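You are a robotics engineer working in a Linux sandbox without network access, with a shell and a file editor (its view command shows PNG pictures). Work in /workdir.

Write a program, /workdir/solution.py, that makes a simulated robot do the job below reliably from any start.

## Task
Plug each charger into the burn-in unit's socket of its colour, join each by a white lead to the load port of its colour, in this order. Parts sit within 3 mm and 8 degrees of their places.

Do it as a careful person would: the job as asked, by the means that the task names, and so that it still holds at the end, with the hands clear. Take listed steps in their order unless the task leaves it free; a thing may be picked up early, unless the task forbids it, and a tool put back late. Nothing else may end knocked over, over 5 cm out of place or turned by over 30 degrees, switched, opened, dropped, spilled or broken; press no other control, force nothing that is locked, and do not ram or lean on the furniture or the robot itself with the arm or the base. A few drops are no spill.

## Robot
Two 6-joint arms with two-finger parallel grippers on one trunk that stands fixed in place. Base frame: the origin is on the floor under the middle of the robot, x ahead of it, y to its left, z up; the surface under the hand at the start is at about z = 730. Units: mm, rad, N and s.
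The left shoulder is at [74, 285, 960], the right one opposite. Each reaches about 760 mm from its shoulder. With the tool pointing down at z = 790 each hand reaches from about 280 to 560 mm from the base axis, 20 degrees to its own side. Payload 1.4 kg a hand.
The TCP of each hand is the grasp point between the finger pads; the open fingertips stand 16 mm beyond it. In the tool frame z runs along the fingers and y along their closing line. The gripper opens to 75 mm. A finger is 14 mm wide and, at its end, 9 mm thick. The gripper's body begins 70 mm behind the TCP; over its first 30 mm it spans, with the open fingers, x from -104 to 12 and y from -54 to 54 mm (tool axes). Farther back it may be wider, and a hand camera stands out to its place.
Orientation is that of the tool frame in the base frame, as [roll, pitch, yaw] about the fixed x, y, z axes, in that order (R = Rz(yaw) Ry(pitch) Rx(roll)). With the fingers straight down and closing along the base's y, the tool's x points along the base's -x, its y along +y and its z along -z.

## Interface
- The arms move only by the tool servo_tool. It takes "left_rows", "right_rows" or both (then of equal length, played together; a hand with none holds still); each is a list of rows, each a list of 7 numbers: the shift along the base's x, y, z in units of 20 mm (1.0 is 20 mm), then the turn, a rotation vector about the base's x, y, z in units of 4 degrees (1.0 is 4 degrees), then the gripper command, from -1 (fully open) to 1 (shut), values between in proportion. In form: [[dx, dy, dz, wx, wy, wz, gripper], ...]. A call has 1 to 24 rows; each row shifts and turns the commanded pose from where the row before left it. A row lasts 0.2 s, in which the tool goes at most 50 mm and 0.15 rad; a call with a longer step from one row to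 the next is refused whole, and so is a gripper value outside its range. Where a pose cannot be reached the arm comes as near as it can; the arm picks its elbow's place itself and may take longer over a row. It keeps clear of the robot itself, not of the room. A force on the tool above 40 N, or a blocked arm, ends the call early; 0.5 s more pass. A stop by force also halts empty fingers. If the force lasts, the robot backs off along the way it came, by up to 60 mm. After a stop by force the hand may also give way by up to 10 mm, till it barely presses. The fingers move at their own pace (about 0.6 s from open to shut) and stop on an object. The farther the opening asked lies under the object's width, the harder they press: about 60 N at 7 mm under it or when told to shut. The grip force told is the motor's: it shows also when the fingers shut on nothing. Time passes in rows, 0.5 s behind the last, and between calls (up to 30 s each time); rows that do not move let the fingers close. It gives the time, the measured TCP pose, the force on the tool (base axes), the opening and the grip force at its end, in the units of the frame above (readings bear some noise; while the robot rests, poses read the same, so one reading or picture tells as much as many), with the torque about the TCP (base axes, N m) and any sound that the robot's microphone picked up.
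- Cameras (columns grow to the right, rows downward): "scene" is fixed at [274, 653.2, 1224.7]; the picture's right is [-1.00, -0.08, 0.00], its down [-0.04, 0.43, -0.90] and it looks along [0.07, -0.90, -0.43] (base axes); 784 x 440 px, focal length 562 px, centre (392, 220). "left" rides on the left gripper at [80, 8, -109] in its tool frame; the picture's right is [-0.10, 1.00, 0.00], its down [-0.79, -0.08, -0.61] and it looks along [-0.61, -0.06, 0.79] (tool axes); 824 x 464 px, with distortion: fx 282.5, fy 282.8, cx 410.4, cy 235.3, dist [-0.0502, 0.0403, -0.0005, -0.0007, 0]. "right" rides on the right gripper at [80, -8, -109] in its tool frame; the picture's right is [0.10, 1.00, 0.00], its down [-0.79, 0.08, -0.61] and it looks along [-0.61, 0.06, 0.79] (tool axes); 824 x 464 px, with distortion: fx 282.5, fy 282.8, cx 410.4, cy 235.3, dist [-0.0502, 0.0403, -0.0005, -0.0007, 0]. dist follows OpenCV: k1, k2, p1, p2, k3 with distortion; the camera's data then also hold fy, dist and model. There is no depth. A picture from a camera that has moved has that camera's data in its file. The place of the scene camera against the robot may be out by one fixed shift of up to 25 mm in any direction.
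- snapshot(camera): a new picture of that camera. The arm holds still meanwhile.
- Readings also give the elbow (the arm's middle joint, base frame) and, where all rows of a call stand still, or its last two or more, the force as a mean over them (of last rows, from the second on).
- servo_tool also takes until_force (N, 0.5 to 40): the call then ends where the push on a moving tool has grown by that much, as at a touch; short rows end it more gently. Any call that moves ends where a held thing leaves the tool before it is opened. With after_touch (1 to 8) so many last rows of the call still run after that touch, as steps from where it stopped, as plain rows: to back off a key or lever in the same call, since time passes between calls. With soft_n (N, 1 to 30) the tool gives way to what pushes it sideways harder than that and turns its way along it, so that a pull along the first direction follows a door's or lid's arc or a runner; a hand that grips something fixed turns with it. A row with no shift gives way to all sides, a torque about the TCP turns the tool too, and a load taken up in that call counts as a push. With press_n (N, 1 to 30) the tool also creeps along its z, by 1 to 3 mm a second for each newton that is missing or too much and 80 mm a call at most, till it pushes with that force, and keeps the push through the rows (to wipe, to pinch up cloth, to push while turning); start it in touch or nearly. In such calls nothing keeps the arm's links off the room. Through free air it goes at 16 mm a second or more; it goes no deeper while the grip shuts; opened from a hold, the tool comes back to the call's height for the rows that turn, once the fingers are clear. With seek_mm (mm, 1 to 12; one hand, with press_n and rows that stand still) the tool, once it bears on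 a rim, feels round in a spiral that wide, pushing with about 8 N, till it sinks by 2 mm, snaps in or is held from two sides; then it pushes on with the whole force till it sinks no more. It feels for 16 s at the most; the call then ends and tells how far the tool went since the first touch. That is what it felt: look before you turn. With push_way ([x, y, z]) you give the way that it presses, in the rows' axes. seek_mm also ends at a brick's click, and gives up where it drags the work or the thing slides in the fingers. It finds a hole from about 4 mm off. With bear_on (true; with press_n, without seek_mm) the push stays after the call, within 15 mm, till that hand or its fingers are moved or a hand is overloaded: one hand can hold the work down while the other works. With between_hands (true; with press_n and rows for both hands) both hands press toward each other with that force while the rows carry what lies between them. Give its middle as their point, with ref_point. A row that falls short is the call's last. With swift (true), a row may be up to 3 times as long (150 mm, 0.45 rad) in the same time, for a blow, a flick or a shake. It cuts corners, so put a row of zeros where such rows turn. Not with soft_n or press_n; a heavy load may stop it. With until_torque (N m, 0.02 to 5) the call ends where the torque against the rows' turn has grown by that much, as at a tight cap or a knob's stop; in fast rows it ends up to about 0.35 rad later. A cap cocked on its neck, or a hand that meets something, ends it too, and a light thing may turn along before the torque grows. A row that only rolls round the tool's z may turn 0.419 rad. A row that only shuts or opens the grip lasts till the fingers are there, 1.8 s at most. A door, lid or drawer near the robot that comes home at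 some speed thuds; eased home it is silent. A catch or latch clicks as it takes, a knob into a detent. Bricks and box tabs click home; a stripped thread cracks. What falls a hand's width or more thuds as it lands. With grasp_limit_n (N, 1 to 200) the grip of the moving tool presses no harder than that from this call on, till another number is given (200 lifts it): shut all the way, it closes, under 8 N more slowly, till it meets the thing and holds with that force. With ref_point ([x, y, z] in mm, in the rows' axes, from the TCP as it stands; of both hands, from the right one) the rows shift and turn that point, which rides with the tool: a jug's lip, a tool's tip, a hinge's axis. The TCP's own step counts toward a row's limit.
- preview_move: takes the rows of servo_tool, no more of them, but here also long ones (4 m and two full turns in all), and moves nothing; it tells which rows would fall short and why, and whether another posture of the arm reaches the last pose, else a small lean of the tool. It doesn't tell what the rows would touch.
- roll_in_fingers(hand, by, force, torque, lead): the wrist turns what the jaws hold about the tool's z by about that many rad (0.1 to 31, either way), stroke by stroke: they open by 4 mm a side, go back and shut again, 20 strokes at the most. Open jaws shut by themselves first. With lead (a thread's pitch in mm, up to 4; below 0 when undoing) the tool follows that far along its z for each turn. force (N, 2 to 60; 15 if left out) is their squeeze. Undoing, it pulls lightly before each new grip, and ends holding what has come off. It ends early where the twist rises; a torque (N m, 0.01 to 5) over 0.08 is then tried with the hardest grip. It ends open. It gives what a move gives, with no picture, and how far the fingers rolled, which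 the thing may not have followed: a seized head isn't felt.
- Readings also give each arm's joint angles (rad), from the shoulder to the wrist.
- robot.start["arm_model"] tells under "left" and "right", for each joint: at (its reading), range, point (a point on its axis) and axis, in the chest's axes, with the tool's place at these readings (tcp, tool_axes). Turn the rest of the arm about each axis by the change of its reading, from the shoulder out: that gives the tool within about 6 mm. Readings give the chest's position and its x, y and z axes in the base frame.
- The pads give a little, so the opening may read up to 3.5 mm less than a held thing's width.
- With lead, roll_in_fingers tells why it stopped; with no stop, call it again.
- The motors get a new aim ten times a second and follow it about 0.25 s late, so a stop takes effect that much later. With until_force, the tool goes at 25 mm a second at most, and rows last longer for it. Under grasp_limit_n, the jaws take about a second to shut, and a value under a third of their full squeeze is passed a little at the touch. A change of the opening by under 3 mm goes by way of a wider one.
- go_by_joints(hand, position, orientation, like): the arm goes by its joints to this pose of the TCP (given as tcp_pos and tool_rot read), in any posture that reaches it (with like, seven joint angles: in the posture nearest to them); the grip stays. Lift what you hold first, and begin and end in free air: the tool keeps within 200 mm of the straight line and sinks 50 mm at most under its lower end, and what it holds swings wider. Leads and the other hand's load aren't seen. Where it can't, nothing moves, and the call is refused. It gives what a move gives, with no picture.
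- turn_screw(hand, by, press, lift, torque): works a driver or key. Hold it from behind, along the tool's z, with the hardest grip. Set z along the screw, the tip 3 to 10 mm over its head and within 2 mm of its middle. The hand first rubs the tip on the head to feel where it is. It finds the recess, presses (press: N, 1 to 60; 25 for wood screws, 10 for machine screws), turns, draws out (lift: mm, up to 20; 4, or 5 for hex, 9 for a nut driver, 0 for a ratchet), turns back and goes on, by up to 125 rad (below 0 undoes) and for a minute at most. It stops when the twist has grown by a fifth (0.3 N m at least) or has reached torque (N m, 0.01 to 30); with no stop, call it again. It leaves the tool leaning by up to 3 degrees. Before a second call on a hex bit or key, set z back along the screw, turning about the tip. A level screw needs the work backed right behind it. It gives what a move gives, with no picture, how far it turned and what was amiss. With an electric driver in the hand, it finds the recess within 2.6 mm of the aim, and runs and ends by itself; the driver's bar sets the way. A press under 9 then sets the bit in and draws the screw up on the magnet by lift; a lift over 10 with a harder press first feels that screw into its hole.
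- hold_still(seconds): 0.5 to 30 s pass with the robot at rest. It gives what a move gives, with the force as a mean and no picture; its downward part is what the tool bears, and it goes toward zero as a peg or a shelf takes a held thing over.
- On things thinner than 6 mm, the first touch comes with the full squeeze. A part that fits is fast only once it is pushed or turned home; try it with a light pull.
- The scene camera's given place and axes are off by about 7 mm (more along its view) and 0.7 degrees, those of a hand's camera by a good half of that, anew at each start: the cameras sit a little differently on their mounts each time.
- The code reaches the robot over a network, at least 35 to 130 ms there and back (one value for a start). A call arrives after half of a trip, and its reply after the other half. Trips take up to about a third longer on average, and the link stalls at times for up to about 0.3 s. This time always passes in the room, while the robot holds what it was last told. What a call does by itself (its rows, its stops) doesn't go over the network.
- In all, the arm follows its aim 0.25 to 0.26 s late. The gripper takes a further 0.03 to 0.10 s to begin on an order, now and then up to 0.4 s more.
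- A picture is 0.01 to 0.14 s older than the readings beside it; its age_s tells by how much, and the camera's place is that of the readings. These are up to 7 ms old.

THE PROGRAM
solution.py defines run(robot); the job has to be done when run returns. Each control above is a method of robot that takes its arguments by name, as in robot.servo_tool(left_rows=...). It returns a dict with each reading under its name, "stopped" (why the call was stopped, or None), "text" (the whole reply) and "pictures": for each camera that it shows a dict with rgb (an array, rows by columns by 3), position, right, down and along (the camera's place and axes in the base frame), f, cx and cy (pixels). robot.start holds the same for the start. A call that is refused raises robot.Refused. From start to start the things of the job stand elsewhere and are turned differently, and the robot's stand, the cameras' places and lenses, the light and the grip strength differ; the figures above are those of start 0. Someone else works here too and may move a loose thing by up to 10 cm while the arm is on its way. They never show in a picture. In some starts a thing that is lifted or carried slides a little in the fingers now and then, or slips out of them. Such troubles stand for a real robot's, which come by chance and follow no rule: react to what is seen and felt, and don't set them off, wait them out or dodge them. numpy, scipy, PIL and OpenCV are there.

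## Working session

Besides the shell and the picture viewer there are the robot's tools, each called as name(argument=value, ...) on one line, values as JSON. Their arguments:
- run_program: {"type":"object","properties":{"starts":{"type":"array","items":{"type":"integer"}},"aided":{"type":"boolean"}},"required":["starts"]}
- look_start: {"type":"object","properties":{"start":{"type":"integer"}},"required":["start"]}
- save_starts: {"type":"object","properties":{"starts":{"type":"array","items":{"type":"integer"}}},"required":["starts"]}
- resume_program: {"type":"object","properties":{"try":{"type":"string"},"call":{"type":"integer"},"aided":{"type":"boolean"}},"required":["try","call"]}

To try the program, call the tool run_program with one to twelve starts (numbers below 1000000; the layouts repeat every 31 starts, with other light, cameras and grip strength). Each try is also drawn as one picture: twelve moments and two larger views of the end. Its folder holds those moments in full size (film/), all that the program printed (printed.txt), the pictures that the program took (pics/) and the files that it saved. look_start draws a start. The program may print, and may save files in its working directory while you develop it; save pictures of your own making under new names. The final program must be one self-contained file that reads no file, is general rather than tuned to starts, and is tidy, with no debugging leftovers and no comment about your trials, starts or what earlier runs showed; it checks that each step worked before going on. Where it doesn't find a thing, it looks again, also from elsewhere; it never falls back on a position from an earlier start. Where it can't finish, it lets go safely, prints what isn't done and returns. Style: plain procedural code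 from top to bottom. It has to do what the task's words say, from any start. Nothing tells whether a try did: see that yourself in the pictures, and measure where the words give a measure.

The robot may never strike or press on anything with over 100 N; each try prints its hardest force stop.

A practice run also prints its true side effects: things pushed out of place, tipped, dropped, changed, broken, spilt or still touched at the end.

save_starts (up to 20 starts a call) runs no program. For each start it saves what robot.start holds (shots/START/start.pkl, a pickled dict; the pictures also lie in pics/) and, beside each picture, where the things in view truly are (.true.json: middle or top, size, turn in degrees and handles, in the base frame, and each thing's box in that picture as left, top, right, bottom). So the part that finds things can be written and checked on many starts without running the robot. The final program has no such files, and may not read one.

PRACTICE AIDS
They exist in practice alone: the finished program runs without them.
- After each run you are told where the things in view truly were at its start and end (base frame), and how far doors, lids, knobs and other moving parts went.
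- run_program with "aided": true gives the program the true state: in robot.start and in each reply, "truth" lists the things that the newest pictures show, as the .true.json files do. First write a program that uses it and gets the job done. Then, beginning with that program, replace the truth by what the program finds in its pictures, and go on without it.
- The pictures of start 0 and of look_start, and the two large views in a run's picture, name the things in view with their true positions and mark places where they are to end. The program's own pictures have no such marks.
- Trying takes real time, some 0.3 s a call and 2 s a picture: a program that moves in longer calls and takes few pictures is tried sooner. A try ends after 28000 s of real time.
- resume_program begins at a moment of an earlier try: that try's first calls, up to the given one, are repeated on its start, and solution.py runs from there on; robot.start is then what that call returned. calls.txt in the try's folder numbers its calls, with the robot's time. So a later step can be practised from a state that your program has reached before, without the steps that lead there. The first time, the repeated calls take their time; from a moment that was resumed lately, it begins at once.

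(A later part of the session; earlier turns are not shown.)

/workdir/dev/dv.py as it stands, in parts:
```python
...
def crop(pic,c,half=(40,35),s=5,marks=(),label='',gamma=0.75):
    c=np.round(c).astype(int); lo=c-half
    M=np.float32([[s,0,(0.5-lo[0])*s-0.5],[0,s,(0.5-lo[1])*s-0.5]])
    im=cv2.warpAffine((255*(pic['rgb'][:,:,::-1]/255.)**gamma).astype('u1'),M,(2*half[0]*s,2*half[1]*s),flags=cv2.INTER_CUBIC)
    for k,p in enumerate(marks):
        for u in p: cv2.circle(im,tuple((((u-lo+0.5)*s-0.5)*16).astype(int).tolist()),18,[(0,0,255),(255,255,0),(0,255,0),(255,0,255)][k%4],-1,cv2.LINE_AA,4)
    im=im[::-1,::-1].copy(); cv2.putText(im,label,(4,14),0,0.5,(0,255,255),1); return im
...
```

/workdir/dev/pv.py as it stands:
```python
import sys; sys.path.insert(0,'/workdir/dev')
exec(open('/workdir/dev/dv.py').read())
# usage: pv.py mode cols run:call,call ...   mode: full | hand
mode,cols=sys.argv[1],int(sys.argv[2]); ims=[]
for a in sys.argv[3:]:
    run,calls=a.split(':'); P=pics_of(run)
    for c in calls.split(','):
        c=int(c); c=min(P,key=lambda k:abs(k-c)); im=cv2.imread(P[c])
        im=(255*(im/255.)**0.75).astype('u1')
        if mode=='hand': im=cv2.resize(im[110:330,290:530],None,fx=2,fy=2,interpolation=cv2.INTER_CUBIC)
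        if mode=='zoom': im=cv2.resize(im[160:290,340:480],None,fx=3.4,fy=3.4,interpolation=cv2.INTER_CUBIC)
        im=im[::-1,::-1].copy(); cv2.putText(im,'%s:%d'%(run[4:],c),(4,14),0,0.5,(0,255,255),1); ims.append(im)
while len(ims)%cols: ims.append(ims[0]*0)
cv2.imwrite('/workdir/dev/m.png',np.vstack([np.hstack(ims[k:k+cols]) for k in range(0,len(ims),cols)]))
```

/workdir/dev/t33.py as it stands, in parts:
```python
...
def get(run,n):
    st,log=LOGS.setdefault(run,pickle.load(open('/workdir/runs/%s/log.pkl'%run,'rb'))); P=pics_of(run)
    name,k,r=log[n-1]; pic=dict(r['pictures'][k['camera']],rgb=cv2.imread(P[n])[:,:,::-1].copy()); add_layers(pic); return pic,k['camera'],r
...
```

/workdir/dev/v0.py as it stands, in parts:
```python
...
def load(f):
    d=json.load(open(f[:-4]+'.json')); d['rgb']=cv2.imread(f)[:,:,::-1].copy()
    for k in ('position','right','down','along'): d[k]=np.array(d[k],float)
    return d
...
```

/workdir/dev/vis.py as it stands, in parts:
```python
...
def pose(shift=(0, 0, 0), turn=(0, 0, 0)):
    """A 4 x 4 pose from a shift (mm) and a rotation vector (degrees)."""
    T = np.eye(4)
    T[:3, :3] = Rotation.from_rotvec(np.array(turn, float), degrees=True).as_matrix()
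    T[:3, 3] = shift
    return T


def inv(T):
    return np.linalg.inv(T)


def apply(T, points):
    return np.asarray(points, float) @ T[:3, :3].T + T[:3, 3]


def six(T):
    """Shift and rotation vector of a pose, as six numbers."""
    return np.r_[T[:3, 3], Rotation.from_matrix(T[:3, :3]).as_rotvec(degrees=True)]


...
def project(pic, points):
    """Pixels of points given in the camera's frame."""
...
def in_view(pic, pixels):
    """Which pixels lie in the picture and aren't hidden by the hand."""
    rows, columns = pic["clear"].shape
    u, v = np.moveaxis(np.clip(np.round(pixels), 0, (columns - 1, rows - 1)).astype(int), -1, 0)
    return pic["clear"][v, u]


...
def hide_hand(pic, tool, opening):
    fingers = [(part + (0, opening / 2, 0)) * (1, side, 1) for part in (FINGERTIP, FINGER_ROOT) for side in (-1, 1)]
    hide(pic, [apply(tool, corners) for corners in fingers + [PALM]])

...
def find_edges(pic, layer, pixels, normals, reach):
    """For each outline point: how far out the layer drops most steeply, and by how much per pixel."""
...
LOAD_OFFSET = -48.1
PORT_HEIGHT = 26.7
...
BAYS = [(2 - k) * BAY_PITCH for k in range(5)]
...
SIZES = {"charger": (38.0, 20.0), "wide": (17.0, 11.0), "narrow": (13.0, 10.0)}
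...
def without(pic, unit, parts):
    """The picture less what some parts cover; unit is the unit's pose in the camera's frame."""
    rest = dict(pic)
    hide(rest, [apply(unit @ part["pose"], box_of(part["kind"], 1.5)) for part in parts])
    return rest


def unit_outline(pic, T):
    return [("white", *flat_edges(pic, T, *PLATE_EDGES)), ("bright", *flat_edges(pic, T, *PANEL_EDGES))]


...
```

View /workdir/dev/m.png

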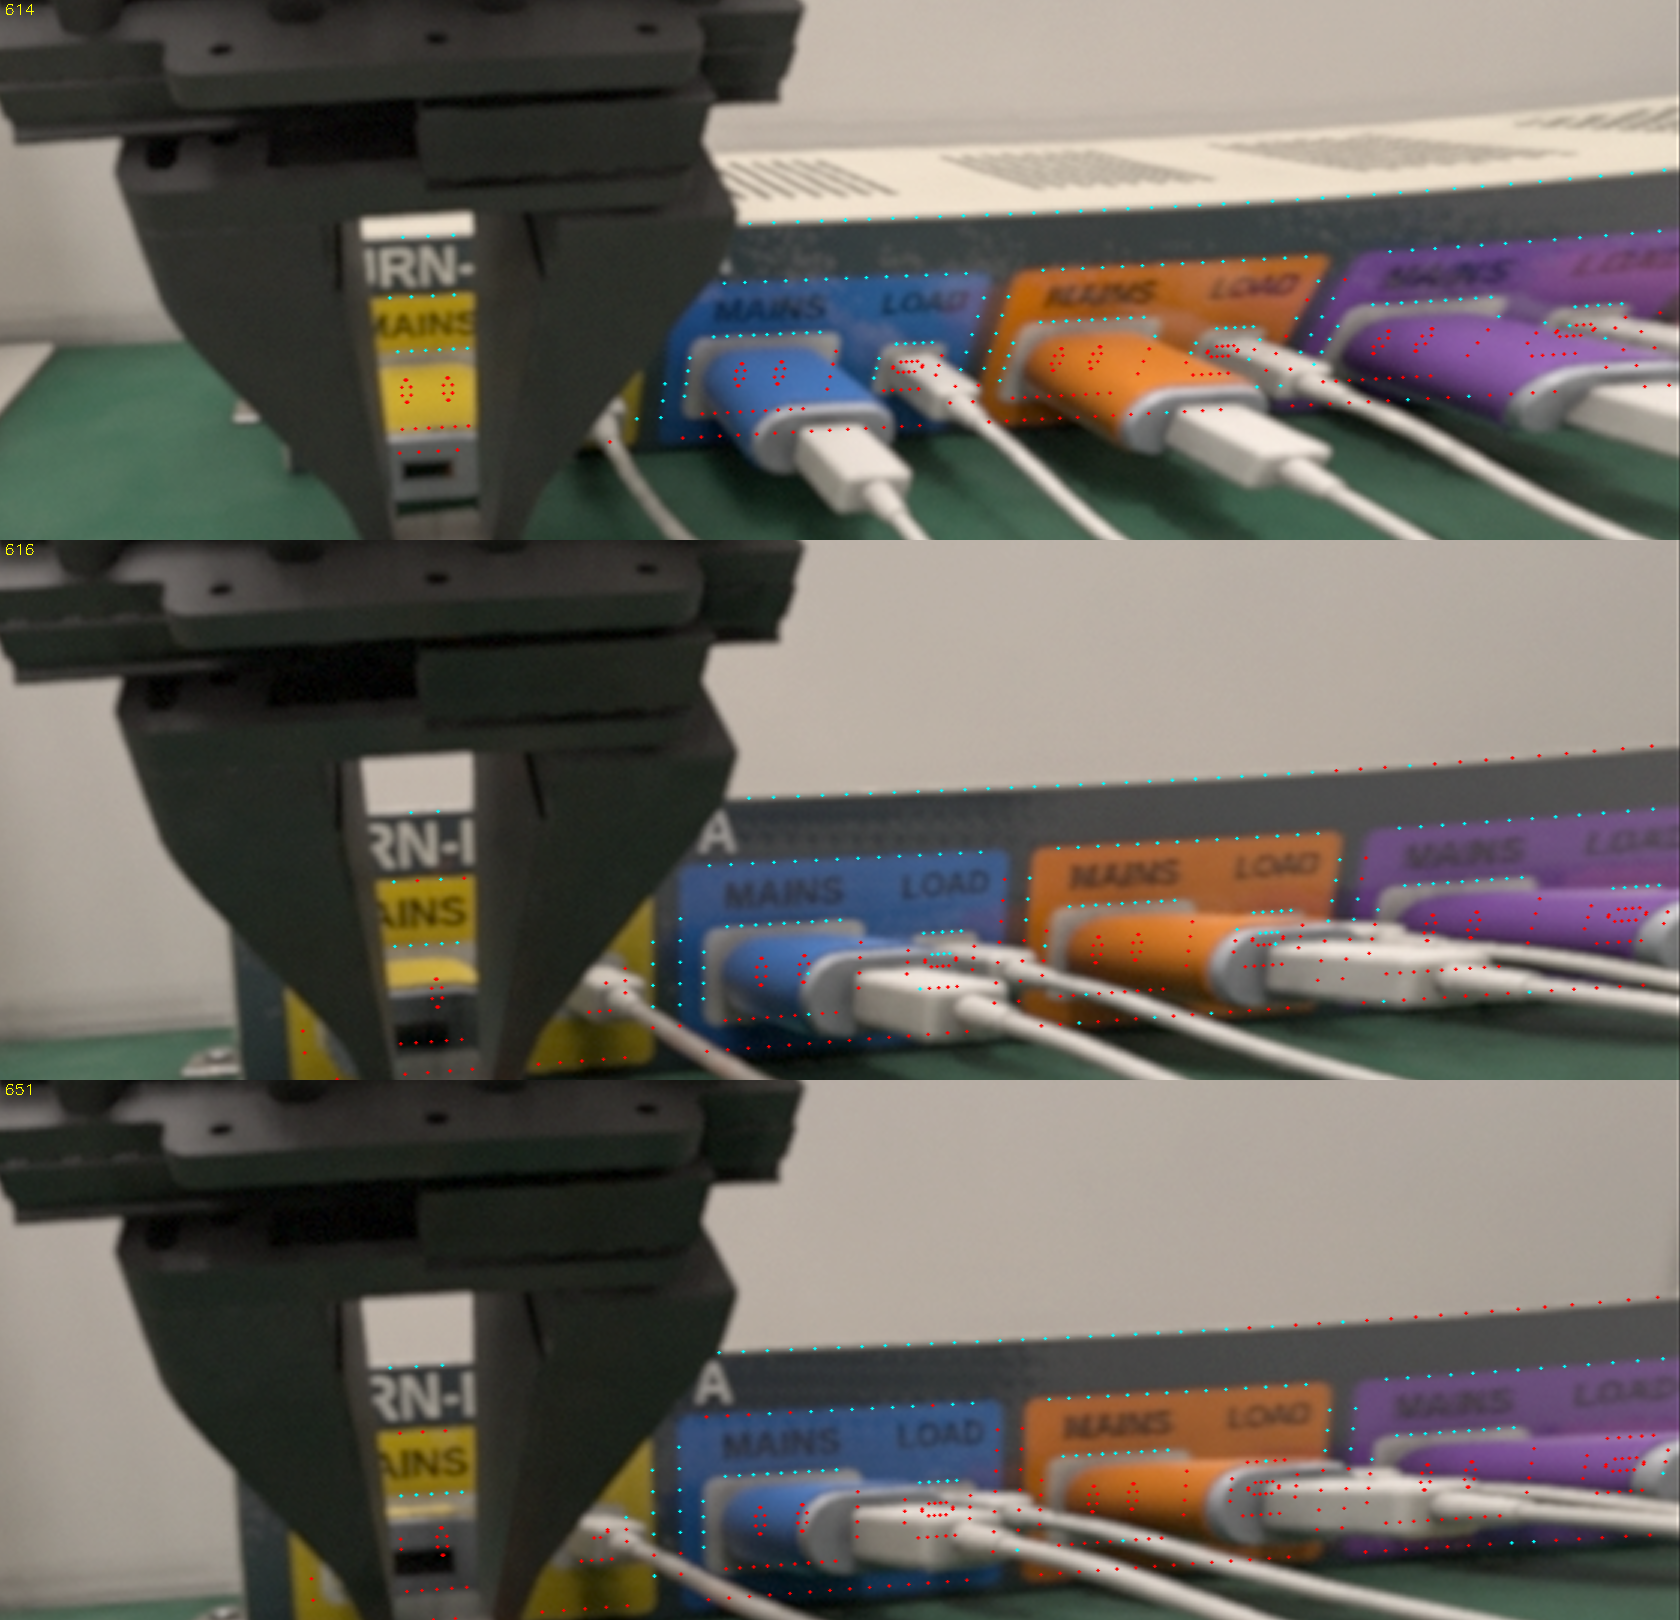

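```bash
cd /workdir; cat > dev/t51.py <<'E'
import re,sys,glob,numpy as np,collections
np.set_printoptions(precision=1,suppress=True,linewidth=200)
TIPS={'charger':16,'wide':9,'narrow':6.5}
for run in sorted(glob.glob('/workdir/runs/%s_start*'%sys.argv[1])):
    L=open(run+'/out.txt').read().split('\n'); cur=None; R=[]
    for l in L:
        if l.startswith('PLUG IN'):
            m=re.search(r'to (-?\d+) (\w+)',l); cur=dict(kind=l.split()[2],y=int(m.group(1)),arm=m.group(2),t=[]); R.append(cur)
        if '  tip U' in l and cur:
            m=re.search(r'U([\d.]+) [\d.]+ \[(.*?)\] F \[.*?\] (\w\w)\[(.*?)\]',l)
            if m and (m.group(3)==cur['kind'][:2] or cur['kind']=='charger'):
                cur['t'].append((np.array(m.group(2).split(),float)[:3],np.array(m.group(4).split(','),float),float(m.group(1))))
    ux=570 if max(t[1][0] for c in R for t in c['t'])>530 else 520
    out=[]
    for c in R:
        if not c['t']: continue
        xs={'charger':ux-14,'wide':ux-58.5,'narrow':ux-15.5}[c['kind']]
        E=np.array([(e[0]-(t[0]-xs+TIPS[c['kind']]),e[2]-(t[2]-756.7)) for e,t,q in c['t'][:2]])
        if np.abs(E[:,0]).max()>2.6 or np.abs(E[:,1]).max()>1.6: out.append('%s%d%s(%s)'%(c['kind'][0],c['y'],c['arm'][0],' '.join('%.0f/%.0f'%tuple(e) for e in E)))
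    print(run[-7:],len(R),' '.join(out))
E
python dev/t51.py 020; (OMP_NUM_THREADS=1 python dev/replay.py 020_start13 020_start14 020_start19 020_start32 020_start33 > dev/o1.txt 2>&1 &) ; (OMP_NUM_THREADS=1 python dev/replay.py 020_start36 020_start37 020_start39 020_start42 020_start17 > dev/o2.txt 2>&1 &); python - <<'E'
import pickle,numpy as np
np.set_printoptions(precision=1,suppress=True,linewidth=200)
C=pickle.load(open('/workdir/dev/cam_020_start34.pkl','rb'))
for n,(cam,q,d,M,op,nf,miss) in C.items():
    if M[1,3]>0 and n<620: print(n,'%.2f'%q,nf,cam[:3,3],'op',op,'miss',miss)
E
```

```text
start13 18 w-104r(-1/-1 -0/-2) w0r(-1/-2 -1/-3) w207r(-0/-2 -0/-3)
start14 19 w105l(1/-2 1/-2)
start17 15 c0r(-0/-0 -4/-1) w-104r(1/-3) w0r(-1/-2 -0/-3) w104r(0/-2 0/-1)
start19 24 w-104r(1/-2 1/-2) w103r(0/-3 1/-3)
start31 37 
start32 19 w0r(-0/-2 -0/-2) w105r(-0/-1 -1/-2) w208r(-4/-2 -5/-3)
start33 16 
start34 21 w0r(0/-3 -0/-2) w104r(-0/-2 -0/-2) n159l(-5/0 -1/-0) w209l(-11/4 -11/3) w209l(-12/5 -12/3) w209l(-8/4 -8/2) w209l(-5/4 -5/1)
start36 17 w-104r(-0/-2 -0/-2) w104r(-0/-2 -1/-2)
start37 16 w103r(-1/-2)
start39 16 w-104r(-0/-2 -0/-1) w0r(0/-3 0/-3)
start42 18 w-104r(0/-2 0/-2) w0r(0/-2 0/-3) w105r(-0/-2 -1/-1) w208l(1/-1 0/-2) n159l(-2/1 -3/1)
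156 0.92 2 [-235.     8.2  122.8] op 50.0 miss [ 0.4  0.7  0.3  0.2 -0.   0.2]
158 0.86 3 [-236.6    7.    73.7] op 50.0 miss [ 1.4  1.6 -0.9  0.1 -0.8  0. ]
160 0.87 3 [-238.9    2.6   73.8] op 50.0 miss [ 1.2  1.8 -1.1  0.2 -0.8  0.1]
162 0.83 3 [-242.4    5.8   51.9] op 50.0 miss [ 2.1  2.2 -1.5  0.2 -0.8  0.1]
166 0.93 4 [-249.6  207.8  158.5] op 37.2 miss [ 2.4 -1.5  5.6 -0.3  0.5  0.5]
168 0.70 4 [-193.8  213.1   71.2] op 37.2 miss [ 3.2 -5.2  4.2 -0.9  0.5 -0.4]
170 0.69 4 [-188.5  219.4   70. ] op 37.2 miss [ 0.6 -6.   1.7 -0.9  0.5 -0.5]
172 0.71 4 [-185.3  219.3   68.6] op 37.2 miss [-0.8 -6.3  0.9 -0.9  0.5 -0.8]
174 0.70 4 [-183.2  218.6   69.1] op 37.2 miss [-1.3 -6.6  1.3 -0.9  0.5 -0.5]
176 0.69 4 [-182.8  218.2   68.6] op 37.2 miss [-3.1 -7.1  0.3 -0.8  0.5 -0.6]
178 0.69 4 [-182.7  218.4   68.2] op 37.2 miss [-4.3 -7.2 -0.5 -0.9  0.5 -0.8]
180 0.72 4 [-181.8  218.3   68.3] op 37.2 miss [-4.2 -7.5 -0.9 -0.9  0.5 -0.8]
182 0.70 4 [-180.8  218.2   68. ] op 37.2 miss [-4.  -7.2 -0.  -0.8  0.5 -0.6]
184 0.70 4 [-180.3  218.    67.7] op 37.2 miss [-4.3 -7.7 -0.3 -0.9  0.5 -0.8]
186 0.72 4 [-178.6  218.    67.4] op 37.2 miss [-4.  -7.6 -0.2 -0.9  0.5 -0.8]
190 0.93 5 [-199.   223.2  103.3] op 50.1 miss [ 1.5 -1.4  2.  -0.6  0.4 -0.1]
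505 0.91 6 [-308.6  176.1  106.3] op 24.9 miss [-1.1 -1.7  1.4 -0.2 -0.2  0.1]
507 0.76 6 [-301.5  170.5   50.1] op 24.9 miss [-1.3 -2.2  0.8 -0.3 -0.2  0.4]
509 0.71 6 [-295.2  176.8   36.5] op 25.0 miss [ 4.1 -0.1  0.7 -0.3 -0.2 -0.2]
511 0.73 6 [-299.9  174.8   49. ] op 25.1 miss [ 4.4  1.2 -0.2 -0.2 -0.2 -0.2]
513 0.71 6 [-307.6  174.9   40.1] op 25.0 miss [ 0.2 -1.4  1.7 -0.  -0.2  0.3]
515 0.71 6 [-299.7  178.1   48.1] op 25.4 miss [ 3.4 -0.4 -0.2 -0.3 -0.2 -0.5]
517 0.70 6 [-302.3  178.3   38.9] op 24.8 miss [ 4.  -0.5  0.7 -0.3 -0.2 -0.4]
521 0.91 6 [-239.2  161.5  137.5] op 11.7 miss [ 1.2 -1.   5.  -0.1  1.1  0.1]
523 0.73 6 [-293.8  168.2   75.6] op 11.7 miss [-1.1  0.   2.2 -0.3  0.6  0.3]
537 0.92 7 [-288.   162.8  102. ] op 24.7 miss [-1.  -0.2  1.7 -0.   0.4  0.1]
539 0.84 8 [-279.7  162.6   51.6] op 24.7 miss [ 1.6 -0.3  1.1 -0.1  0.3 -0.3]
541 0.75 8 [-283.3  168.    48. ] op 24.7 miss [ 3.8  2.  -0.3 -0.1  0.3 -0.4]
543 0.80 8 [-283.2  163.7   37.6] op 24.7 miss [ 2.2  0.2  1.1 -0.1  0.3 -0.3]
547 0.92 9 [-237.5  164.2  134.4] op 11.8 miss [2.2 0.2 6.3 0.  2.2 0.1]
549 0.71 9 [-184.2  163.7   63.5] op 11.8 miss [-4.1 -0.4  3.1 -0.2  2.2  0.5]
551 0.69 9 [-168.2  166.7   67.7] op 11.8 miss [-1.8 -4.2  1.  -0.5  2.2 -0.5]
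553 0.62 9 [-166.1  165.7   68.5] op 11.8 miss [-3.5 -5.3  0.7 -0.3  2.2 -0.8]
557 0.90 10 [-180.7  168.7   95. ] op 24.4 miss [ 1.6 -0.   0.5 -0.2  1.2 -0.2]
606 0.83 11 [-255.1  177.4  127.5] op 28.6 miss [ 3.9  0.4  5.1 -0.1  1.7 -0.5]
608 0.79 11 [-252.   169.1   71.7] op 28.6 miss [ 2.2  0.4  6.1 -0.   1.7  0.1]
610 0.71 11 [-252.5  171.    54.3] op 28.6 miss [ 2.6 -0.3  5.  -0.2  1.7 -0.3]
614 0.95 11 [-231.8  213.4  144.1] op 15.6 miss [-1.7 -0.2  9.2  0.1  2.7  1. ]
616 0.79 11 [-222.7  220.2   69.3] op 15.5 miss [-7.2 -0.6  5.5 -0.3  2.7  1. ]
618 0.78 11 [-218.9  223.9   71.7] op 15.5 miss [-11.5  -2.6   3.8  -0.2   2.7   0.9]
```

```bash
cd /workdir; f(){ awk -v a=$2 -v b=$3 '/^[0-9]+ /{n=$1} n>=a && n<=b' runs/020_start$1/out.txt | grep -v "seated? " | sed -E 's/stopped in row ([0-9]+).*got/row \1/' | cut -c1-170; echo; }; f 42 535 560; f 14 220 240; f 31 560 580; f 31 641 668; python dev/pv.py hand 4 020_start42:541,543,547,555 020_start14:226,228,232,236 020_start31:566,570,647,651
```

```text
535 t=1205 SURVEY ['U1.00 1.6', 'U1.00 1.1']
  table #19 na(-115,155,-25)79
  costs [[3.1]]
PLUG IN narrow None [-115.4  155.3  -25. ] to 159 left overlap 0 attempt 1
539  pick U0.91 6.4 q0.97 [-115.5  155.5    4.3  -25.5] roll 0 off [-3.8 -4.6 62.  -0.3 -0.2 -0.8] F [-0.1  0.2  1.6] na[441, 49, 735] y-25.0 t90
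541  pick U0.71 2.6 q0.87 [-115.1  156.4    4.2  -25.9] roll 0 off [ 2.5  0.6 13.8  0.3 -0.   0.2] F [-1.2  1.7  1.3] na[441, 49, 735] y-25.0 t90
542    STOP left row 17 [-4.5  2.6  5. ]
543  pick U0.75 5.4 q0.64 [-114.6  157.5    4.   -25.6] roll 0 off [-4.8  1.3  1.9  0.4 -0.   0.1] F [-4.5  2.6  5. ] na[441, 49, 735] y-25.0 t90
545  pick U0.73 4.6 q0.89 [-115.5  155.8    3.6  -25.3] roll 0 off [ 6.2 -0.2 12.4  0.2 -0.7 -0.2] F [-0.4 -0.4 -2.1] na[441, 49, 735] y-25.0 t90
547  pick U0.74 3.2 q0.87 [-115.   156.9    4.2  -25.7] roll 0 off [ 2.3 -0.  14.9  0.1  0.  -0.3] F [ 1.5 -0.6 -1.4] na[441, 49, 735] y-25.0 t90
548    STOP left row 19 [-4.1  3.9  6. ]
549  pick U0.75 6.9 q0.65 [-115.2  156.4    3.9  -25.3] roll 0 off [-8.8  1.   1.6  0.3  0.8 -0.1] F [-4.1  3.9  6. ] na[441, 49, 735] y-25.0 t90
551  pick U0.73 5.3 q0.87 [-115.2  156.3    4.1  -25.5] roll 0 off [ 7.4 -0.7 12.5 -0.  -0.5 -0.3] F [-0.4  0.  -1.2] na[441, 49, 735] y-25.0 t90
553  pick U0.70 12.1 q0.73 [-115.8  155.3    2.   -23. ] roll 9 off [-9.5  4.2 18.8 -9.8  0.6 -1.5] F [ 1.3 -1.3 -1.5] na[441, 49, 735] y-25.0 t90

220 t=494 SURVEY ['U0.98 7.6', 'U0.98 9.4']
  table #8 wi(-207,187,-13)79 na(-212,148,-14)84 wi(-123,97,-9)80 na(-130,55,-10)83 wi(-156,-7,16)94 na(-147,-49,17)94 wi(-192,-122,25)95 na(-174,-160,26)94 wi(-183,-235,
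PLUG IN wide None [-183.3 -235.2    8.9] to -208 right overlap 0 attempt 0
223  pick U0.94 3.5 q0.81 [-183.5 -234.6    6.3    9.2] roll 0 off [-1.2 -2.2 61.4 -0.1  0.3 -0.4] F [ 0.2 -0.7  2. ] 
225  pick U0.89 7.1 q0.60 [-183.9 -233.1    6.2    5.6] roll 0 off [-5.  -1.1 18.6 -0.4 -0.1  2.8] F [0.2 0.  1.5] 
227  pick U0.90 0.6 q0.65 [-183.9 -233.8    6.     4.7] roll -1 off [-0.2  3.3 16.5  1.3  1.3  2.4] F [-0.8 -0.5  1.7] 
228    STOP right row 12 [-7.8  0.8 10.8]
229  pick U0.89 2.2 q0.67 [-184.2 -233.5    7.2    7.8] roll 3 off [ 2.7  0.2  2.1 -3.5  1.5 -3. ] F [-7.8  0.8 10.8] 
231  pick U0.89 4.8 q0.96 [-184.1 -234.6    7.1    8.9] roll 0 off [ 7.6 -1.4 13.  -0.1 -0.8 -3.8] F [ 0.8 -0.6 -2.5] 
233  pick U0.88 5.4 q0.74 [-184.6 -233.4    6.5    7.7] roll -5 off [-4.  -3.4 17.2  5.3  0.9 -0.5] F [ 1.9  0.1 -0.5] 
234    STOP right row 11 [-4.6 -0.1  8. ]
235  pick U0.90 1.8 q0.71 [-184.6 -233.     6.9    8.1] roll 0 off [-4.4 -0.1  2.6  0.4  0.7 -0.5] F [-4.6 -0.1  8. ] 
237  pick U0.94 2.5 q0.71 [-184.7 -233.9    6.8    7.1] roll 0 off [ 4.4 -1.3 14.7 -0.1 -0.7  0.9] F [ 0.2 -0.5 -1.3] 
238    STOP right row 13 [-6.3  1.1 10.3]
239  pick U0.87 3.5 q0.66 [-184.8 -233.2    6.9    6.4] roll 0 off [-4.5  2.8  2.8  0.   0.5  1.5] F [-6.3  1.1 10.3] 

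560 t=1290 SURVEY ['U1.00 3.9', 'U1.00 1.7', 'U1.00 1.2', 'U1.00 2.6', 'U0.99 2.6']
  table #21 wi(-95,256,-4)89 na(-99,214,-5)75 wi(-180,131,20)97 na(-165,93,20)97 na(-287,14,69)98 na(-162,-55,19)92 wi(-115,-89,-11)90 wi(-265,-97,-2)93 wi(-141,-116,-44)
PLUG IN narrow None [-125.8 -152.5   24.5] to -152 right overlap 0 attempt 6
563  pick U1.00 3.4 q0.98 [-126.2 -151.1    6.    25.1] roll 26 off [  4.2  24.4  58.4 -26.2   1.4  -1.3] F [ 0.5 -0.2  1.9] 
565  pick U0.96 1.2 q0.86 [-126.3 -151.1    7.2   25.2] roll 26 off [ 4.   2.4 14.  -1.4 -0.5  0.4] F [-0.4  1.2  1.3] 
567  pick U0.95 0.7 q0.80 [-126.3 -151.2    7.    24.8] roll 26 off [ 0.6  6.2 11.3 -0.   0.1  0.6] F [ 0.7  0.4 -0.1] 
569  pick U0.96 0.7 q0.83 [-126.5 -151.1    6.6   24.8] roll 26 off [-1.3  7.1 12.2  0.3  0.2  0.1] F [ 1.6  0.1 -2.1] 
571  pick U0.97 0.6 q0.85 [-126.6 -151.1    6.7   24.8] roll 26 off [-2.   8.4 12.9  0.8  0.1 -0.3] F [ 0.5 -1.  -0.8] 
573  pick U0.96 0.8 q0.85 [-126.8 -151.     6.7   25.1] roll 26 off [ 0.2  7.5 14.7  0.6 -0.1 -0.6] F [-0.8 -0.2  0. ] 
574    STOP right row 8 [-1.9 -1.1  2.8]
575  pick U0.95 0.6 q0.66 [-126.6 -151.4    6.9   25.1] roll 26 off [ 0.   3.7  6.2  0.4  0.1 -0.2] F [-1.9 -1.1  2.8] 

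641 t=1450 SURVEY ['U1.00 2.0', 'U1.00 1.4']
  table #24 wi(-94,256,-5)85 na(-99,214,-4)78 wi(-179,132,20)97 na(-164,93,21)82 na(-287,13,69)96 na(-161,-56,18)94 wi(-113,-90,-10)87 wi(-265,-97,-1)90 wi(-139,-118,-40)
PLUG IN wide None [-139.4 -118.2  -40.5] to 0 right overlap 3 attempt 1
644  pick U0.97 1.5 q0.96 [-139.3 -117.7    3.4  -41.5] roll -1 off [-4.8 -2.  67.1  0.8 -4.3  1.8] F [ 0.3 -0.6  1.4] wi[419, -220, 737] y-41.0 t86
646  pick U0.94 0.3 q0.98 [-139.6 -117.6    4.7  -41.4] roll 0 off [-0.1  0.7 14.5 -0.7 -2.9 -0.3] F [-0.8 -0.1  0.7] wi[419, -220, 737] y-41.0 t86
647    STOP right row 5 [-2.2 -0.5  3.9]
648  pick U0.94 1.5 q0.96 [-139.8 -117.8    4.9  -41.5] roll 0 off [-0.3  1.1 12.3 -0.3 -4.1  0. ] F [-2.2 -0.5  3.9] wi[419, -220, 736] y-41.0 t86
650  pick U0.91 2.1 q0.91 [-139.9 -117.3    4.5  -42.1] roll 0 off [-1.6  0.9 14.   0.6 -2.8 -0. ] F [-0.3  0.1 -2.1] wi[419, -220, 737] y-41.0 t86
651    STOP right row 6 [-0.9  1.2  4.1]
652  pick U0.93 1.7 q0.96 [-140.2 -117.     4.5  -42.2] roll 0 off [-0.4 -0.2 11.9  0.4 -2.4 -0.2] F [-0.9  1.2  4.1] wi[419, -220, 736] y-41.0 t86
654  pick U0.93 0.9 q0.92 [-140.2 -117.     4.3  -41.9] roll 0 off [-0.7  0.4 13.8  0.7 -2.2 -0.5] F [ 0.4 -0.2 -1. ] wi[419, -220, 736] y-41.0 t86
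655    STOP right row 5 [-2.3  0.3  5.8]
656  pick U0.95 1.3 q0.97 [-140.2 -116.7    4.9  -41.7] roll 1 off [ 0.6 -0.1 11.7 -2.  -2.6  0.2] F [-2.3  0.3  5.8] wi[419, -220, 736] y-41.0 t86
658  pick U0.93 0.9 q0.95 [-140.4 -116.6    4.7  -41.9] roll 1 off [-0.  -0.8 13.  -1.6 -2.6  0.4] F [-0.3  0.  -1.6] wi[419, -220, 736] y-41.0 t86
659    STOP right row 6 [-2.5 -0.9  2.9]
660  pick U0.93 0.9 q0.96 [-140.6 -116.6    5.1  -41.8] roll 0 off [ 0.6 -0.7 11.8 -0.5 -3.   0.2] F [-2.5 -0.9  2.9] wi[419, -220, 736] y-41.0 t86
662  pick U0.95 1.1 q0.94 [-140.8 -116.7    4.7  -41.9] roll 0 off [-0.8  1.6 13.3  0.1 -2.6 -0.2] F [ 1.2  0.5 -1.1] wi[419, -220, 736] y-41.0 t86
663    STOP right row 6 [-2.  -0.1  4.1]
664  pick U0.94 1.3 q0.96 [-140.7 -116.4    5.   -41.7] roll 0 off [-1.4 -0.3 10.7 -0.3 -3.1 -0.3] F [-2.  -0.1  4.1] wi[419, -220, 736] y-41.0 t86
```

View /workdir/dev/m.png

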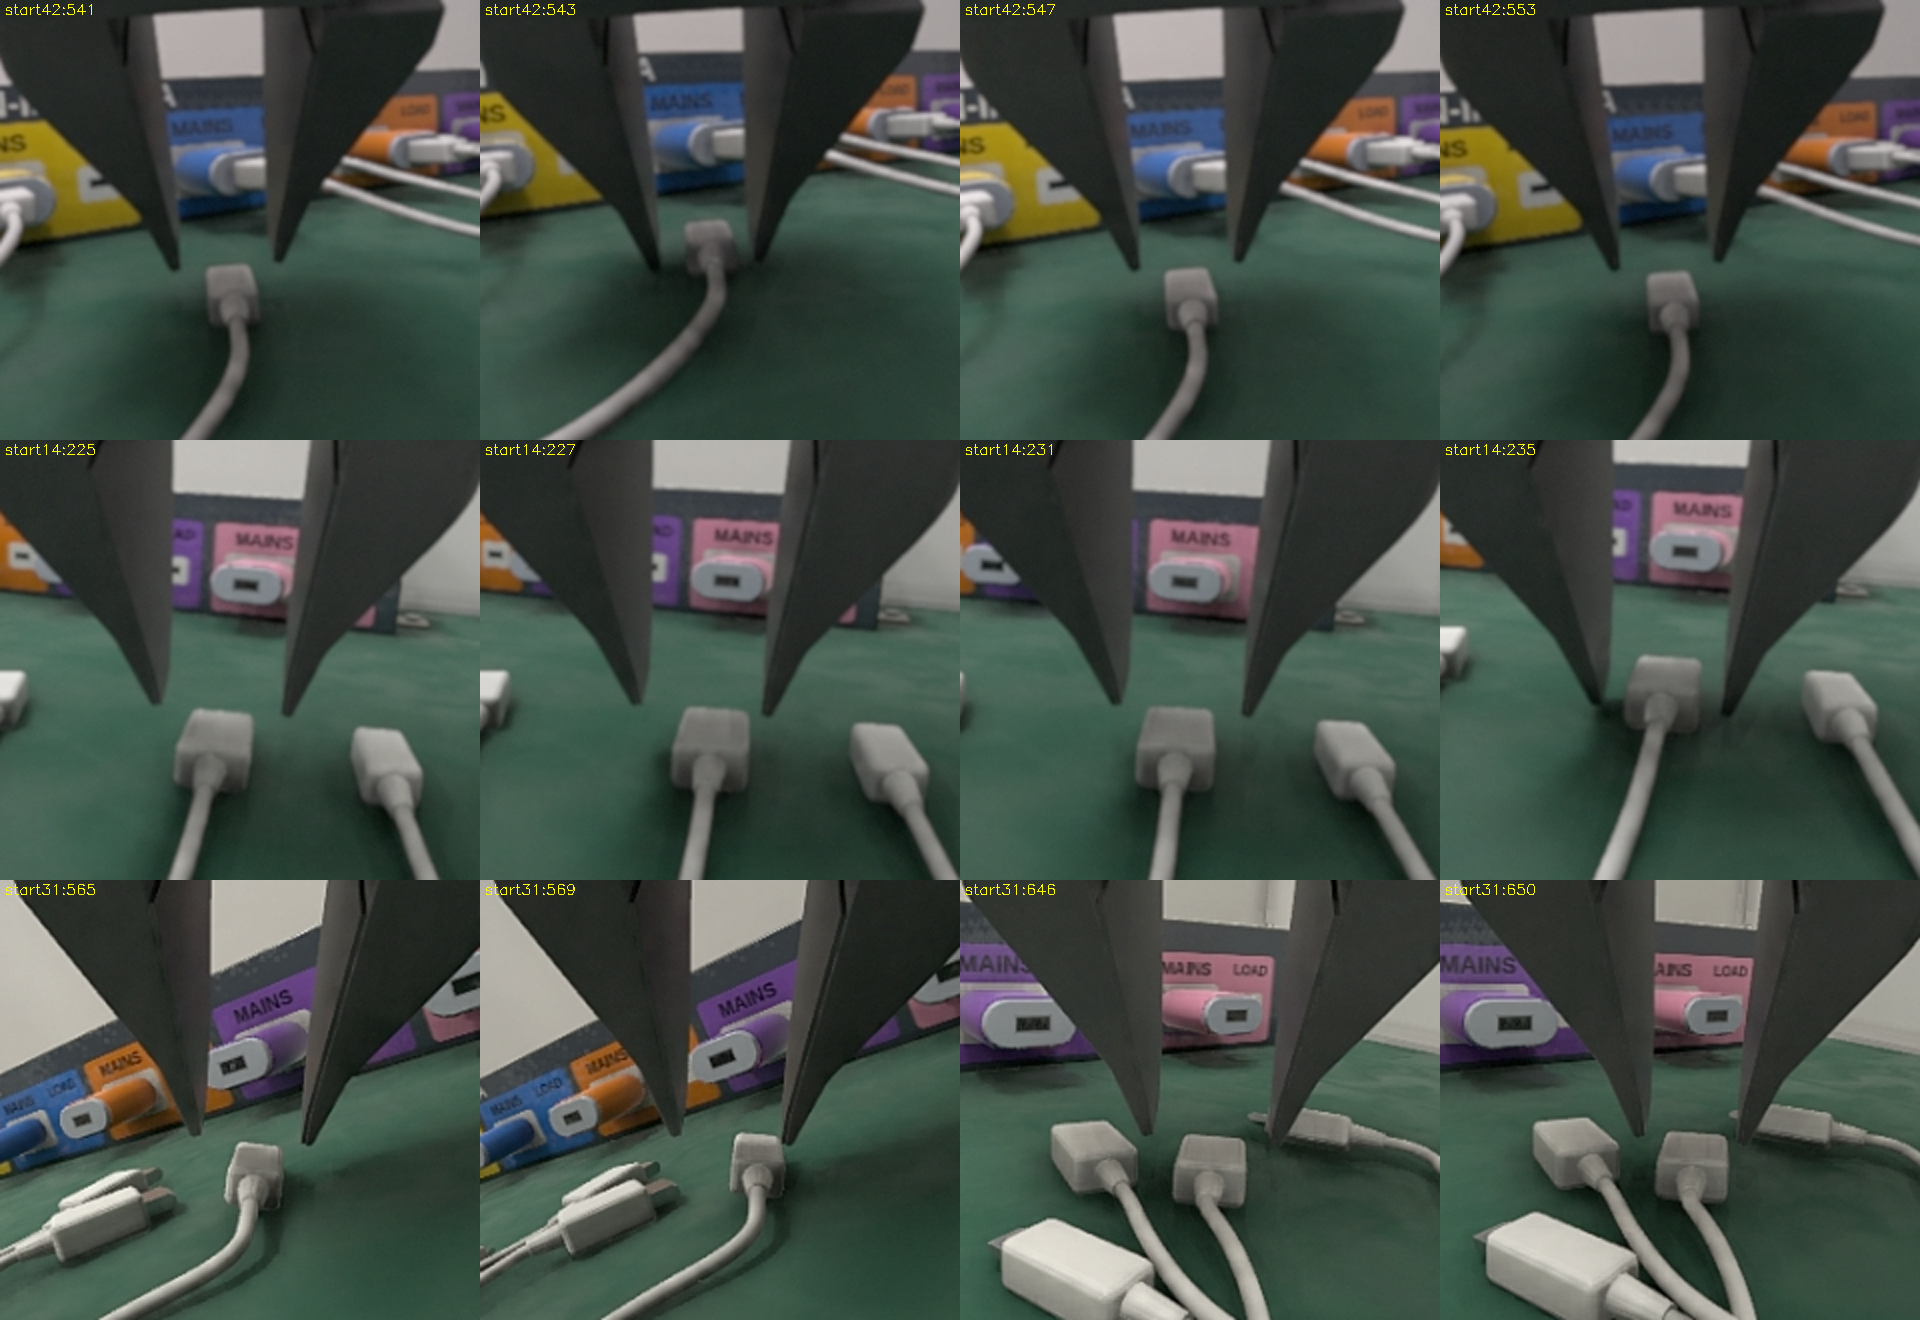

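```bash
cd /workdir; sleep 420; cat dev/o1.txt dev/o2.txt | cut -c1-400; ls dev/cam_020*
```

```text
020_start13 pct [[ 83.   89.   96.  100. ]
 [  0.4   0.9   1.5   3.5]] 36:0.98/9 128:1.00/6 160:0.95/6 273:0.97/9 500:0.95/6 530:0.98/7
020_start14 pct [[76.5 85.  94.  99. ]
 [ 0.6  1.5  2.9  7.9]] 8:0.99/11 34:0.98/6 60:0.98/6 65:1.00/7 98:0.98/10 103:1.00/6 106:0.98/6 131:1.00/7 133:1.00/6 137:0.94/6 180:0.96/7 189:0.97/7 215:0.98/9 218:0.97/7 220:0.97/9 225:0.89/6 233:0.88/6 237:0.91/7 239:0.87/7 257:0.99/6 275:0.98/8 277:0.92/6 302:0.99/8 319:0.77/6 323:0.97/6 336:0.98/7 338:0.96/7 341:0.98/8 361:0.98/6 379:0.80/7 386:1.00/9 388:0.95/8 391:0.94/9 414:0.98/7 419:0.
020_start19 pct [[74.3 82.  92.  97. ]
 [ 0.4  1.3  2.3  8.6]] 8:0.95/12 49:0.96/9 57:0.95/8 110:0.92/6 138:0.96/7 146:0.94/7 170:0.93/6 178:0.95/6 189:0.95/6 194:0.93/9 220:0.97/6 223:0.94/7 228:0.85/10 251:0.92/9 256:0.86/7 280:0.90/6 283:0.96/8 288:0.94/9 308:0.97/6 311:0.97/7 316:0.97/6 337:0.97/10 342:0.95/11 365:0.96/10 370:0.96/8 398:0.97/10 418:0.96/11 420:0.84/6 427:0.98/8 432:0.92/9 453:0.97/11 458:0.96/9 470:0.85/6 478:0.95/
020_start36 pct [[ 83.   88.   96.  100. ]
 [  0.4   1.    1.6   3.7]] 68:0.98/8 102:1.00/8 195:0.98/8 227:0.98/7 345:0.98/6 528:0.99/6
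020_start37 pct [[ 85.   89.   96.  100. ]
 [  0.4   1.3   2.1   4.9]] 65:0.99/8 100:0.99/7 158:1.00/8 226:0.99/7 403:1.00/6 426:0.99/7 457:1.00/8 513:0.97/6
020_start39 pct [[ 80.7  87.   95.  100. ]
 [  0.3   1.    1.7   3.9]] 60:0.98/8 92:0.99/7 128:0.94/7 207:0.96/7 246:0.97/8 391:0.99/6 453:0.98/9
020_start42 pct [[ 73.   87.   95.  100. ]
 [  0.5   1.1   1.8   5.5]] 67:0.98/6 99:1.00/8 150:0.97/11 180:0.95/9 196:0.94/9 229:0.99/6 269:0.50/1 293:0.98/8 486:0.96/6 496:0.84/9 539:0.91/6 541:0.81/10 543:0.73/9 545:0.78/9 549:0.70/9 551:0.80/9 598:0.91/10 610:0.96/10
dev/cam_020_start13.pkl
dev/cam_020_start14.pkl
dev/cam_020_start19.pkl
dev/cam_020_start34.pkl
dev/cam_020_start36.pkl
dev/cam_020_start37.pkl
dev/cam_020_start39.pkl
dev/cam_020_start42.pkl
```

```bash
cd /workdir; python - <<'E'
import pickle,numpy as np
np.set_printoptions(precision=1,suppress=True,linewidth=200)
for s in (13,14,19,34,36,37,39,42):
  C=pickle.load(open('/workdir/dev/cam_020_start%d.pkl'%s,'rb')); G={}
  for n,(cam,q,d,M,op,nf,miss) in C.items():
    if nf<6: continue
    z=cam[2,3]; ph='survey' if z>190 else 'high' if z>75 else 'low'
    if ph!='survey': ph+=' near' if cam[0,3]>-215 else ' far'
    G.setdefault(('L' if M[1,3]>0 else 'R',ph),[]).append(miss)
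  for k in sorted(G):
    if k[0]=='R' or len(G[k])>3: print(s,k,len(G[k]),'mean',np.mean(G[k],0),'sd',np.std(G[k],0))
E
```

```text
13 ('R', 'high far') 40 mean [ 0.3  0.1  0.1  0.  -0.1  0. ] sd [0.7 0.8 0.5 0.2 0.3 0.1]
13 ('R', 'high near') 20 mean [-0.2 -0.7 -0.9 -0.   0.2 -0.1] sd [1.8 1.3 1.  0.2 0.3 0.1]
13 ('R', 'low far') 21 mean [-0.1  0.5 -0.1  0.   0.   0.1] sd [0.9 0.8 0.3 0.2 0.1 0.3]
13 ('R', 'low near') 81 mean [-3.   0.1 -2.3 -0.1 -0.   0.1] sd [2.2 1.5 1.6 0.2 0.2 0.5]
13 ('R', 'survey') 40 mean [ 0.  -0.4  0.6 -0.  -0.2 -0. ] sd [0.6 0.5 0.5 0.1 0.2 0.1]
14 ('L', 'high far') 6 mean [-0.1 -0.7  0.5 -0.  -0.  -0.1] sd [0.5 0.7 0.4 0.1 0.1 0.1]
14 ('L', 'high near') 15 mean [-0.6 -0.6 -0.6 -0.1  0.1 -0.1] sd [2.4 1.8 1.4 0.1 0.2 0.2]
14 ('L', 'low far') 6 mean [ 0.4  0.1  0.2 -0.1  0.   0.1] sd [0.7 0.6 0.2 0.1 0.1 0.1]
14 ('L', 'low near') 4 mean [-3.1 -2.3 -1.9 -0.  -0.1 -0.3] sd [1.3 0.5 1.1 0.1 0.  0.2]
14 ('R', 'high far') 29 mean [ 0.1  0.1  0.6  0.   0.2 -0. ] sd [1.3 1.  2.1 0.2 0.5 0.3]
14 ('R', 'high near') 18 mean [-0.7 -0.6 -1.5 -0.1 -0.1 -0.1] sd [1.3 1.9 0.8 0.2 0.2 0.1]
14 ('R', 'low far') 35 mean [ 0.4  0.4 -0.   0.1  0.2 -0. ] sd [2.  1.3 1.9 0.4 0.6 0.6]
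14 ('R', 'low near') 55 mean [-3.1  1.1 -2.3  0.1 -0.1  0.1] sd [2.5 2.1 1.6 0.2 0.3 0.3]
14 ('R', 'survey') 48 mean [ 0.3 -0.2  5.6  0.1  1.1  0.1] sd [2.7 1.9 3.4 0.2 0.8 0.3]
19 ('L', 'high far') 4 mean [-0.5 -1.1  1.2 -0.1  0.2  0. ] sd [0.7 1.  0.4 0.  0.1 0.2]
19 ('L', 'high near') 11 mean [-0.3 -0.6  0.5 -0.1 -0.  -0. ] sd [1.6 1.1 1.  0.1 0.1 0.2]
19 ('L', 'low far') 6 mean [-2.  -0.7  0.7 -0.1  0.2  0.2] sd [1.5 0.6 0.3 0.  0.1 0.2]
19 ('L', 'low near') 19 mean [-2.3 -1.8 -1.1  0.  -0.  -0.5] sd [2.8 0.6 1.7 0.1 0.1 0.2]
19 ('R', 'high far') 26 mean [ 0.1  0.4  0.6  0.1 -0.1 -0. ] sd [0.6 1.  1.  0.3 0.3 0.2]
19 ('R', 'high near') 20 mean [-0.1 -0.6 -0.2  0.1 -0.  -0. ] sd [0.6 1.4 1.2 0.3 0.2 0.2]
19 ('R', 'low far') 29 mean [ 0.9  0.8 -0.8 -0.  -0.2  0.1] sd [1.  1.5 1.  0.3 0.4 0.4]
19 ('R', 'low near') 79 mean [-3.2  0.7 -2.4 -0.1 -0.1  0.3] sd [2.1 1.1 1.5 0.3 0.3 0.3]
19 ('R', 'survey') 52 mean [ 2.9  0.8  8.  -0.1  1.2 -0.2] sd [2.2 1.9 3.6 0.2 0.8 0.3]
34 ('L', 'high far') 14 mean [ 0.3 -0.8  5.6 -0.1  1.9  0.2] sd [2.1 1.  2.6 0.1 1.  0.5]
34 ('L', 'low far') 22 mean [-2.1 -0.7  3.1 -0.2  1.4  0.2] sd [6.3 1.1 2.4 0.1 1.3 0.6]
34 ('R', 'high far') 25 mean [ 0.2  0.   0.1  0.  -0.1  0. ] sd [0.7 1.1 0.5 0.1 0.2 0.2]
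34 ('R', 'high near') 36 mean [-0.1 -0.9 -0.8 -0.1  0.2  0. ] sd [1.7 1.8 1.1 0.2 0.3 0.2]
34 ('R', 'low far') 20 mean [ 0.2  0.6 -0.1  0.   0.  -0. ] sd [0.6 1.1 0.6 0.2 0.2 0.2]
34 ('R', 'low near') 65 mean [-2.7  0.9 -2.2 -0.  -0.1  0.2] sd [2.1 1.3 1.7 0.1 0.1 0.3]
34 ('R', 'survey') 53 mean [ 0.4 -0.5  0.  -0.1 -0.2  0. ] sd [0.7 0.7 0.9 0.1 0.1 0.2]
36 ('R', 'high far') 30 mean [ 0.1 -0.   0.   0.1 -0.1  0. ] sd [0.4 0.9 0.5 0.3 0.1 0.3]
36 ('R', 'high near') 22 mean [-0.3 -0.7 -0.7 -0.   0.1 -0. ] sd [0.3 1.1 0.7 0.2 0.1 0.1]
36 ('R', 'low far') 22 mean [ 0.4  0.7 -0.3  0.1 -0.1  0.1] sd [0.4 1.1 0.4 0.3 0.1 0.2]
36 ('R', 'low near') 88 mean [-3.2  0.6 -2.4 -0.1 -0.   0.2] sd [2.  1.3 1.7 0.2 0.1 0.4]
36 ('R', 'survey') 41 mean [ 0.6 -0.5  0.9 -0.1  0.1 -0. ] sd [0.6 0.8 0.9 0.1 0.2 0.1]
37 ('L', 'high far') 4 mean [-0.2 -0.   0.9  0.   0.2  0.2] sd [1.7 0.7 0.8 0.2 0.1 0.3]
37 ('L', 'low near') 11 mean [-2.5 -0.9 -1.4  0.1 -0.  -0.1] sd [2.3 1.3 1.6 0.2 0.2 0.5]
37 ('R', 'high far') 28 mean [ 0.1  0.3  0.3  0.  -0.   0. ] sd [0.5 1.3 0.8 0.2 0.1 0.1]
37 ('R', 'high near') 26 mean [-1.3 -0.2 -1.4  0.1  0.   0.1] sd [1.7 1.3 1.3 0.2 0.2 0.2]
37 ('R', 'low far') 25 mean [ 0.4  1.  -0.4 -0.1 -0.1  0.1] sd [0.6 1.6 0.7 0.2 0.2 0.3]
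37 ('R', 'low near') 50 mean [-3.7  0.9 -3.1 -0.  -0.   0.4] sd [2.  1.1 1.4 0.3 0.2 0.3]
37 ('R', 'survey') 37 mean [ 1.1  0.1  3.2 -0.1  0.2 -0.1] sd [0.8 1.4 1.4 0.1 0.3 0.1]
39 ('L', 'high far') 4 mean [ 0.6  0.5  0.7 -0.  -0.   0.2] sd [0.7 0.8 0.4 0.1 0.1 0.2]
39 ('L', 'high near') 5 mean [ 1.1  1.   0.  -0.1  0.2  0.1] sd [0.1 1.  0.8 0.2 0.1 0.1]
39 ('L', 'low near') 19 mean [-2.  -1.1 -1.3 -0.1  0.  -0.3] sd [2.1 0.9 1.4 0.1 0.1 0.2]
39 ('R', 'high far') 23 mean [ 0.1  0.1  0.2  0.  -0.1  0. ] sd [0.4 0.7 0.5 0.2 0.1 0.1]
39 ('R', 'high near') 19 mean [-0.1 -0.9 -0.5 -0.1  0.  -0. ] sd [0.7 0.8 0.6 0.2 0.2 0.1]
39 ('R', 'low far') 20 mean [ 0.4  0.6 -0.5  0.2 -0.   0.1] sd [0.6 1.2 0.5 0.2 0.1 0.2]
39 ('R', 'low near') 72 mean [-3.1  1.1 -2.3 -0.  -0.1  0.2] sd [2.1 1.6 1.5 0.2 0.1 0.3]
39 ('R', 'survey') 39 mean [ 0.5 -0.2  1.6 -0.   0.3  0. ] sd [0.7 1.  1.2 0.1 0.3 0.2]
42 ('L', 'high far') 8 mean [ 0.1 -0.3  2.2 -0.   0.5  0.1] sd [1.3 0.8 2.6 0.1 0.7 0.3]
42 ('L', 'high near') 5 mean [ 0.6  1.5  0.7 -0.1  0.3  0.2] sd [0.6 1.2 1.1 0.2 0.2 0.2]
42 ('L', 'low far') 14 mean [-3.   2.3 -1.1  0.1  0.   0. ] sd [4.6 2.  2.  0.1 0.4 0.5]
42 ('L', 'low near') 13 mean [-2.8 -3.6 -1.3 -0.3  0.4 -0.6] sd [1.8 1.  1.4 0.3 0.8 0.2]
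42 ('R', 'high far') 25 mean [ 0.3 -0.1  0.1 -0.  -0.1  0. ] sd [0.6 1.1 0.5 0.2 0.2 0.1]
42 ('R', 'high near') 19 mean [-0.4 -0.6 -0.9 -0.   0.1  0. ] sd [1.4 1.5 0.8 0.3 0.2 0.2]
42 ('R', 'low far') 19 mean [ 0.9  0.6 -0.3 -0.  -0.1  0.2] sd [0.5 1.5 0.7 0.2 0.2 0.3]
42 ('R', 'low near') 73 mean [-2.8  0.2 -2.4  0.  -0.2  0.1] sd [2.1 1.4 1.5 0.3 0.1 0.4]
42 ('R', 'survey') 49 mean [ 0.  -0.3  0.3 -0.1 -0.3 -0.1] sd [0.7 0.8 0.8 0.2 0.2 0.1]
```

```bash
cd /workdir; cat > dev/t50.py <<'E'
import sys
exec(open('/workdir/dev/t33.py').read().split("if __name__")[0])
run=sys.argv[1]; C=pickle.load(open('/workdir/dev/cam_%s.pkl'%run,'rb')); ims=[]
for n in map(int,sys.argv[2].split(',')):
    pic,h,r=get(run,n); cam,q,d,M,op,nf,miss=C[n]; hide_hand(pic,inv(M),op)
    print(n,q,nf,'miss',miss,'cam',six(cam))
    T=inv(cam); marks=[]; good=[];bad=[]
    parts=[{'kind':k,'pose':pose((-0.8-44.1*(k=='wide'),y+LOAD_OFFSET*(k=='narrow'),PORT_HEIGHT))} for y in BAYS for k in SIZES]
    face=without(pic,T,parts)
    for l,X,N in unit_outline(pic,T):
        p=project(pic,apply(T,X)); s,dr=find_edges(face,l,p,N,1.5); v=in_view(face,p); ok=(np.abs(s)<0.7)&(dr>5)
        good.append(p[v&ok]); bad.append(p[v&~ok])
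    c=np.median(np.vstack(good),0)
    ims.append(crop(pic,(int(sys.argv[3]),c[1]-12),(280,80),3,[np.vstack(bad),np.vstack(good)],label=str(n)))
cv2.imwrite('/workdir/dev/m.png',np.vstack(ims))
E
python dev/t50.py 020_start42 541,543,549 300
```

```text
541 0.81 14 miss [-8.64  2.85 -0.45 -0.07  0.18  0.64] cam [-273.27  231.7    52.54   89.02   49.23   49.02]
543 0.73 14 miss [-2.07  5.35 -0.37  0.19  0.17 -0.54] cam [-266.81  238.36   40.2    89.43   48.23   48.28]
549 0.7 14 miss [-2.54  6.61 -0.22  0.18  0.17 -0.45] cam [-270.04  240.95   42.51   90.26   48.59   47.74]
```

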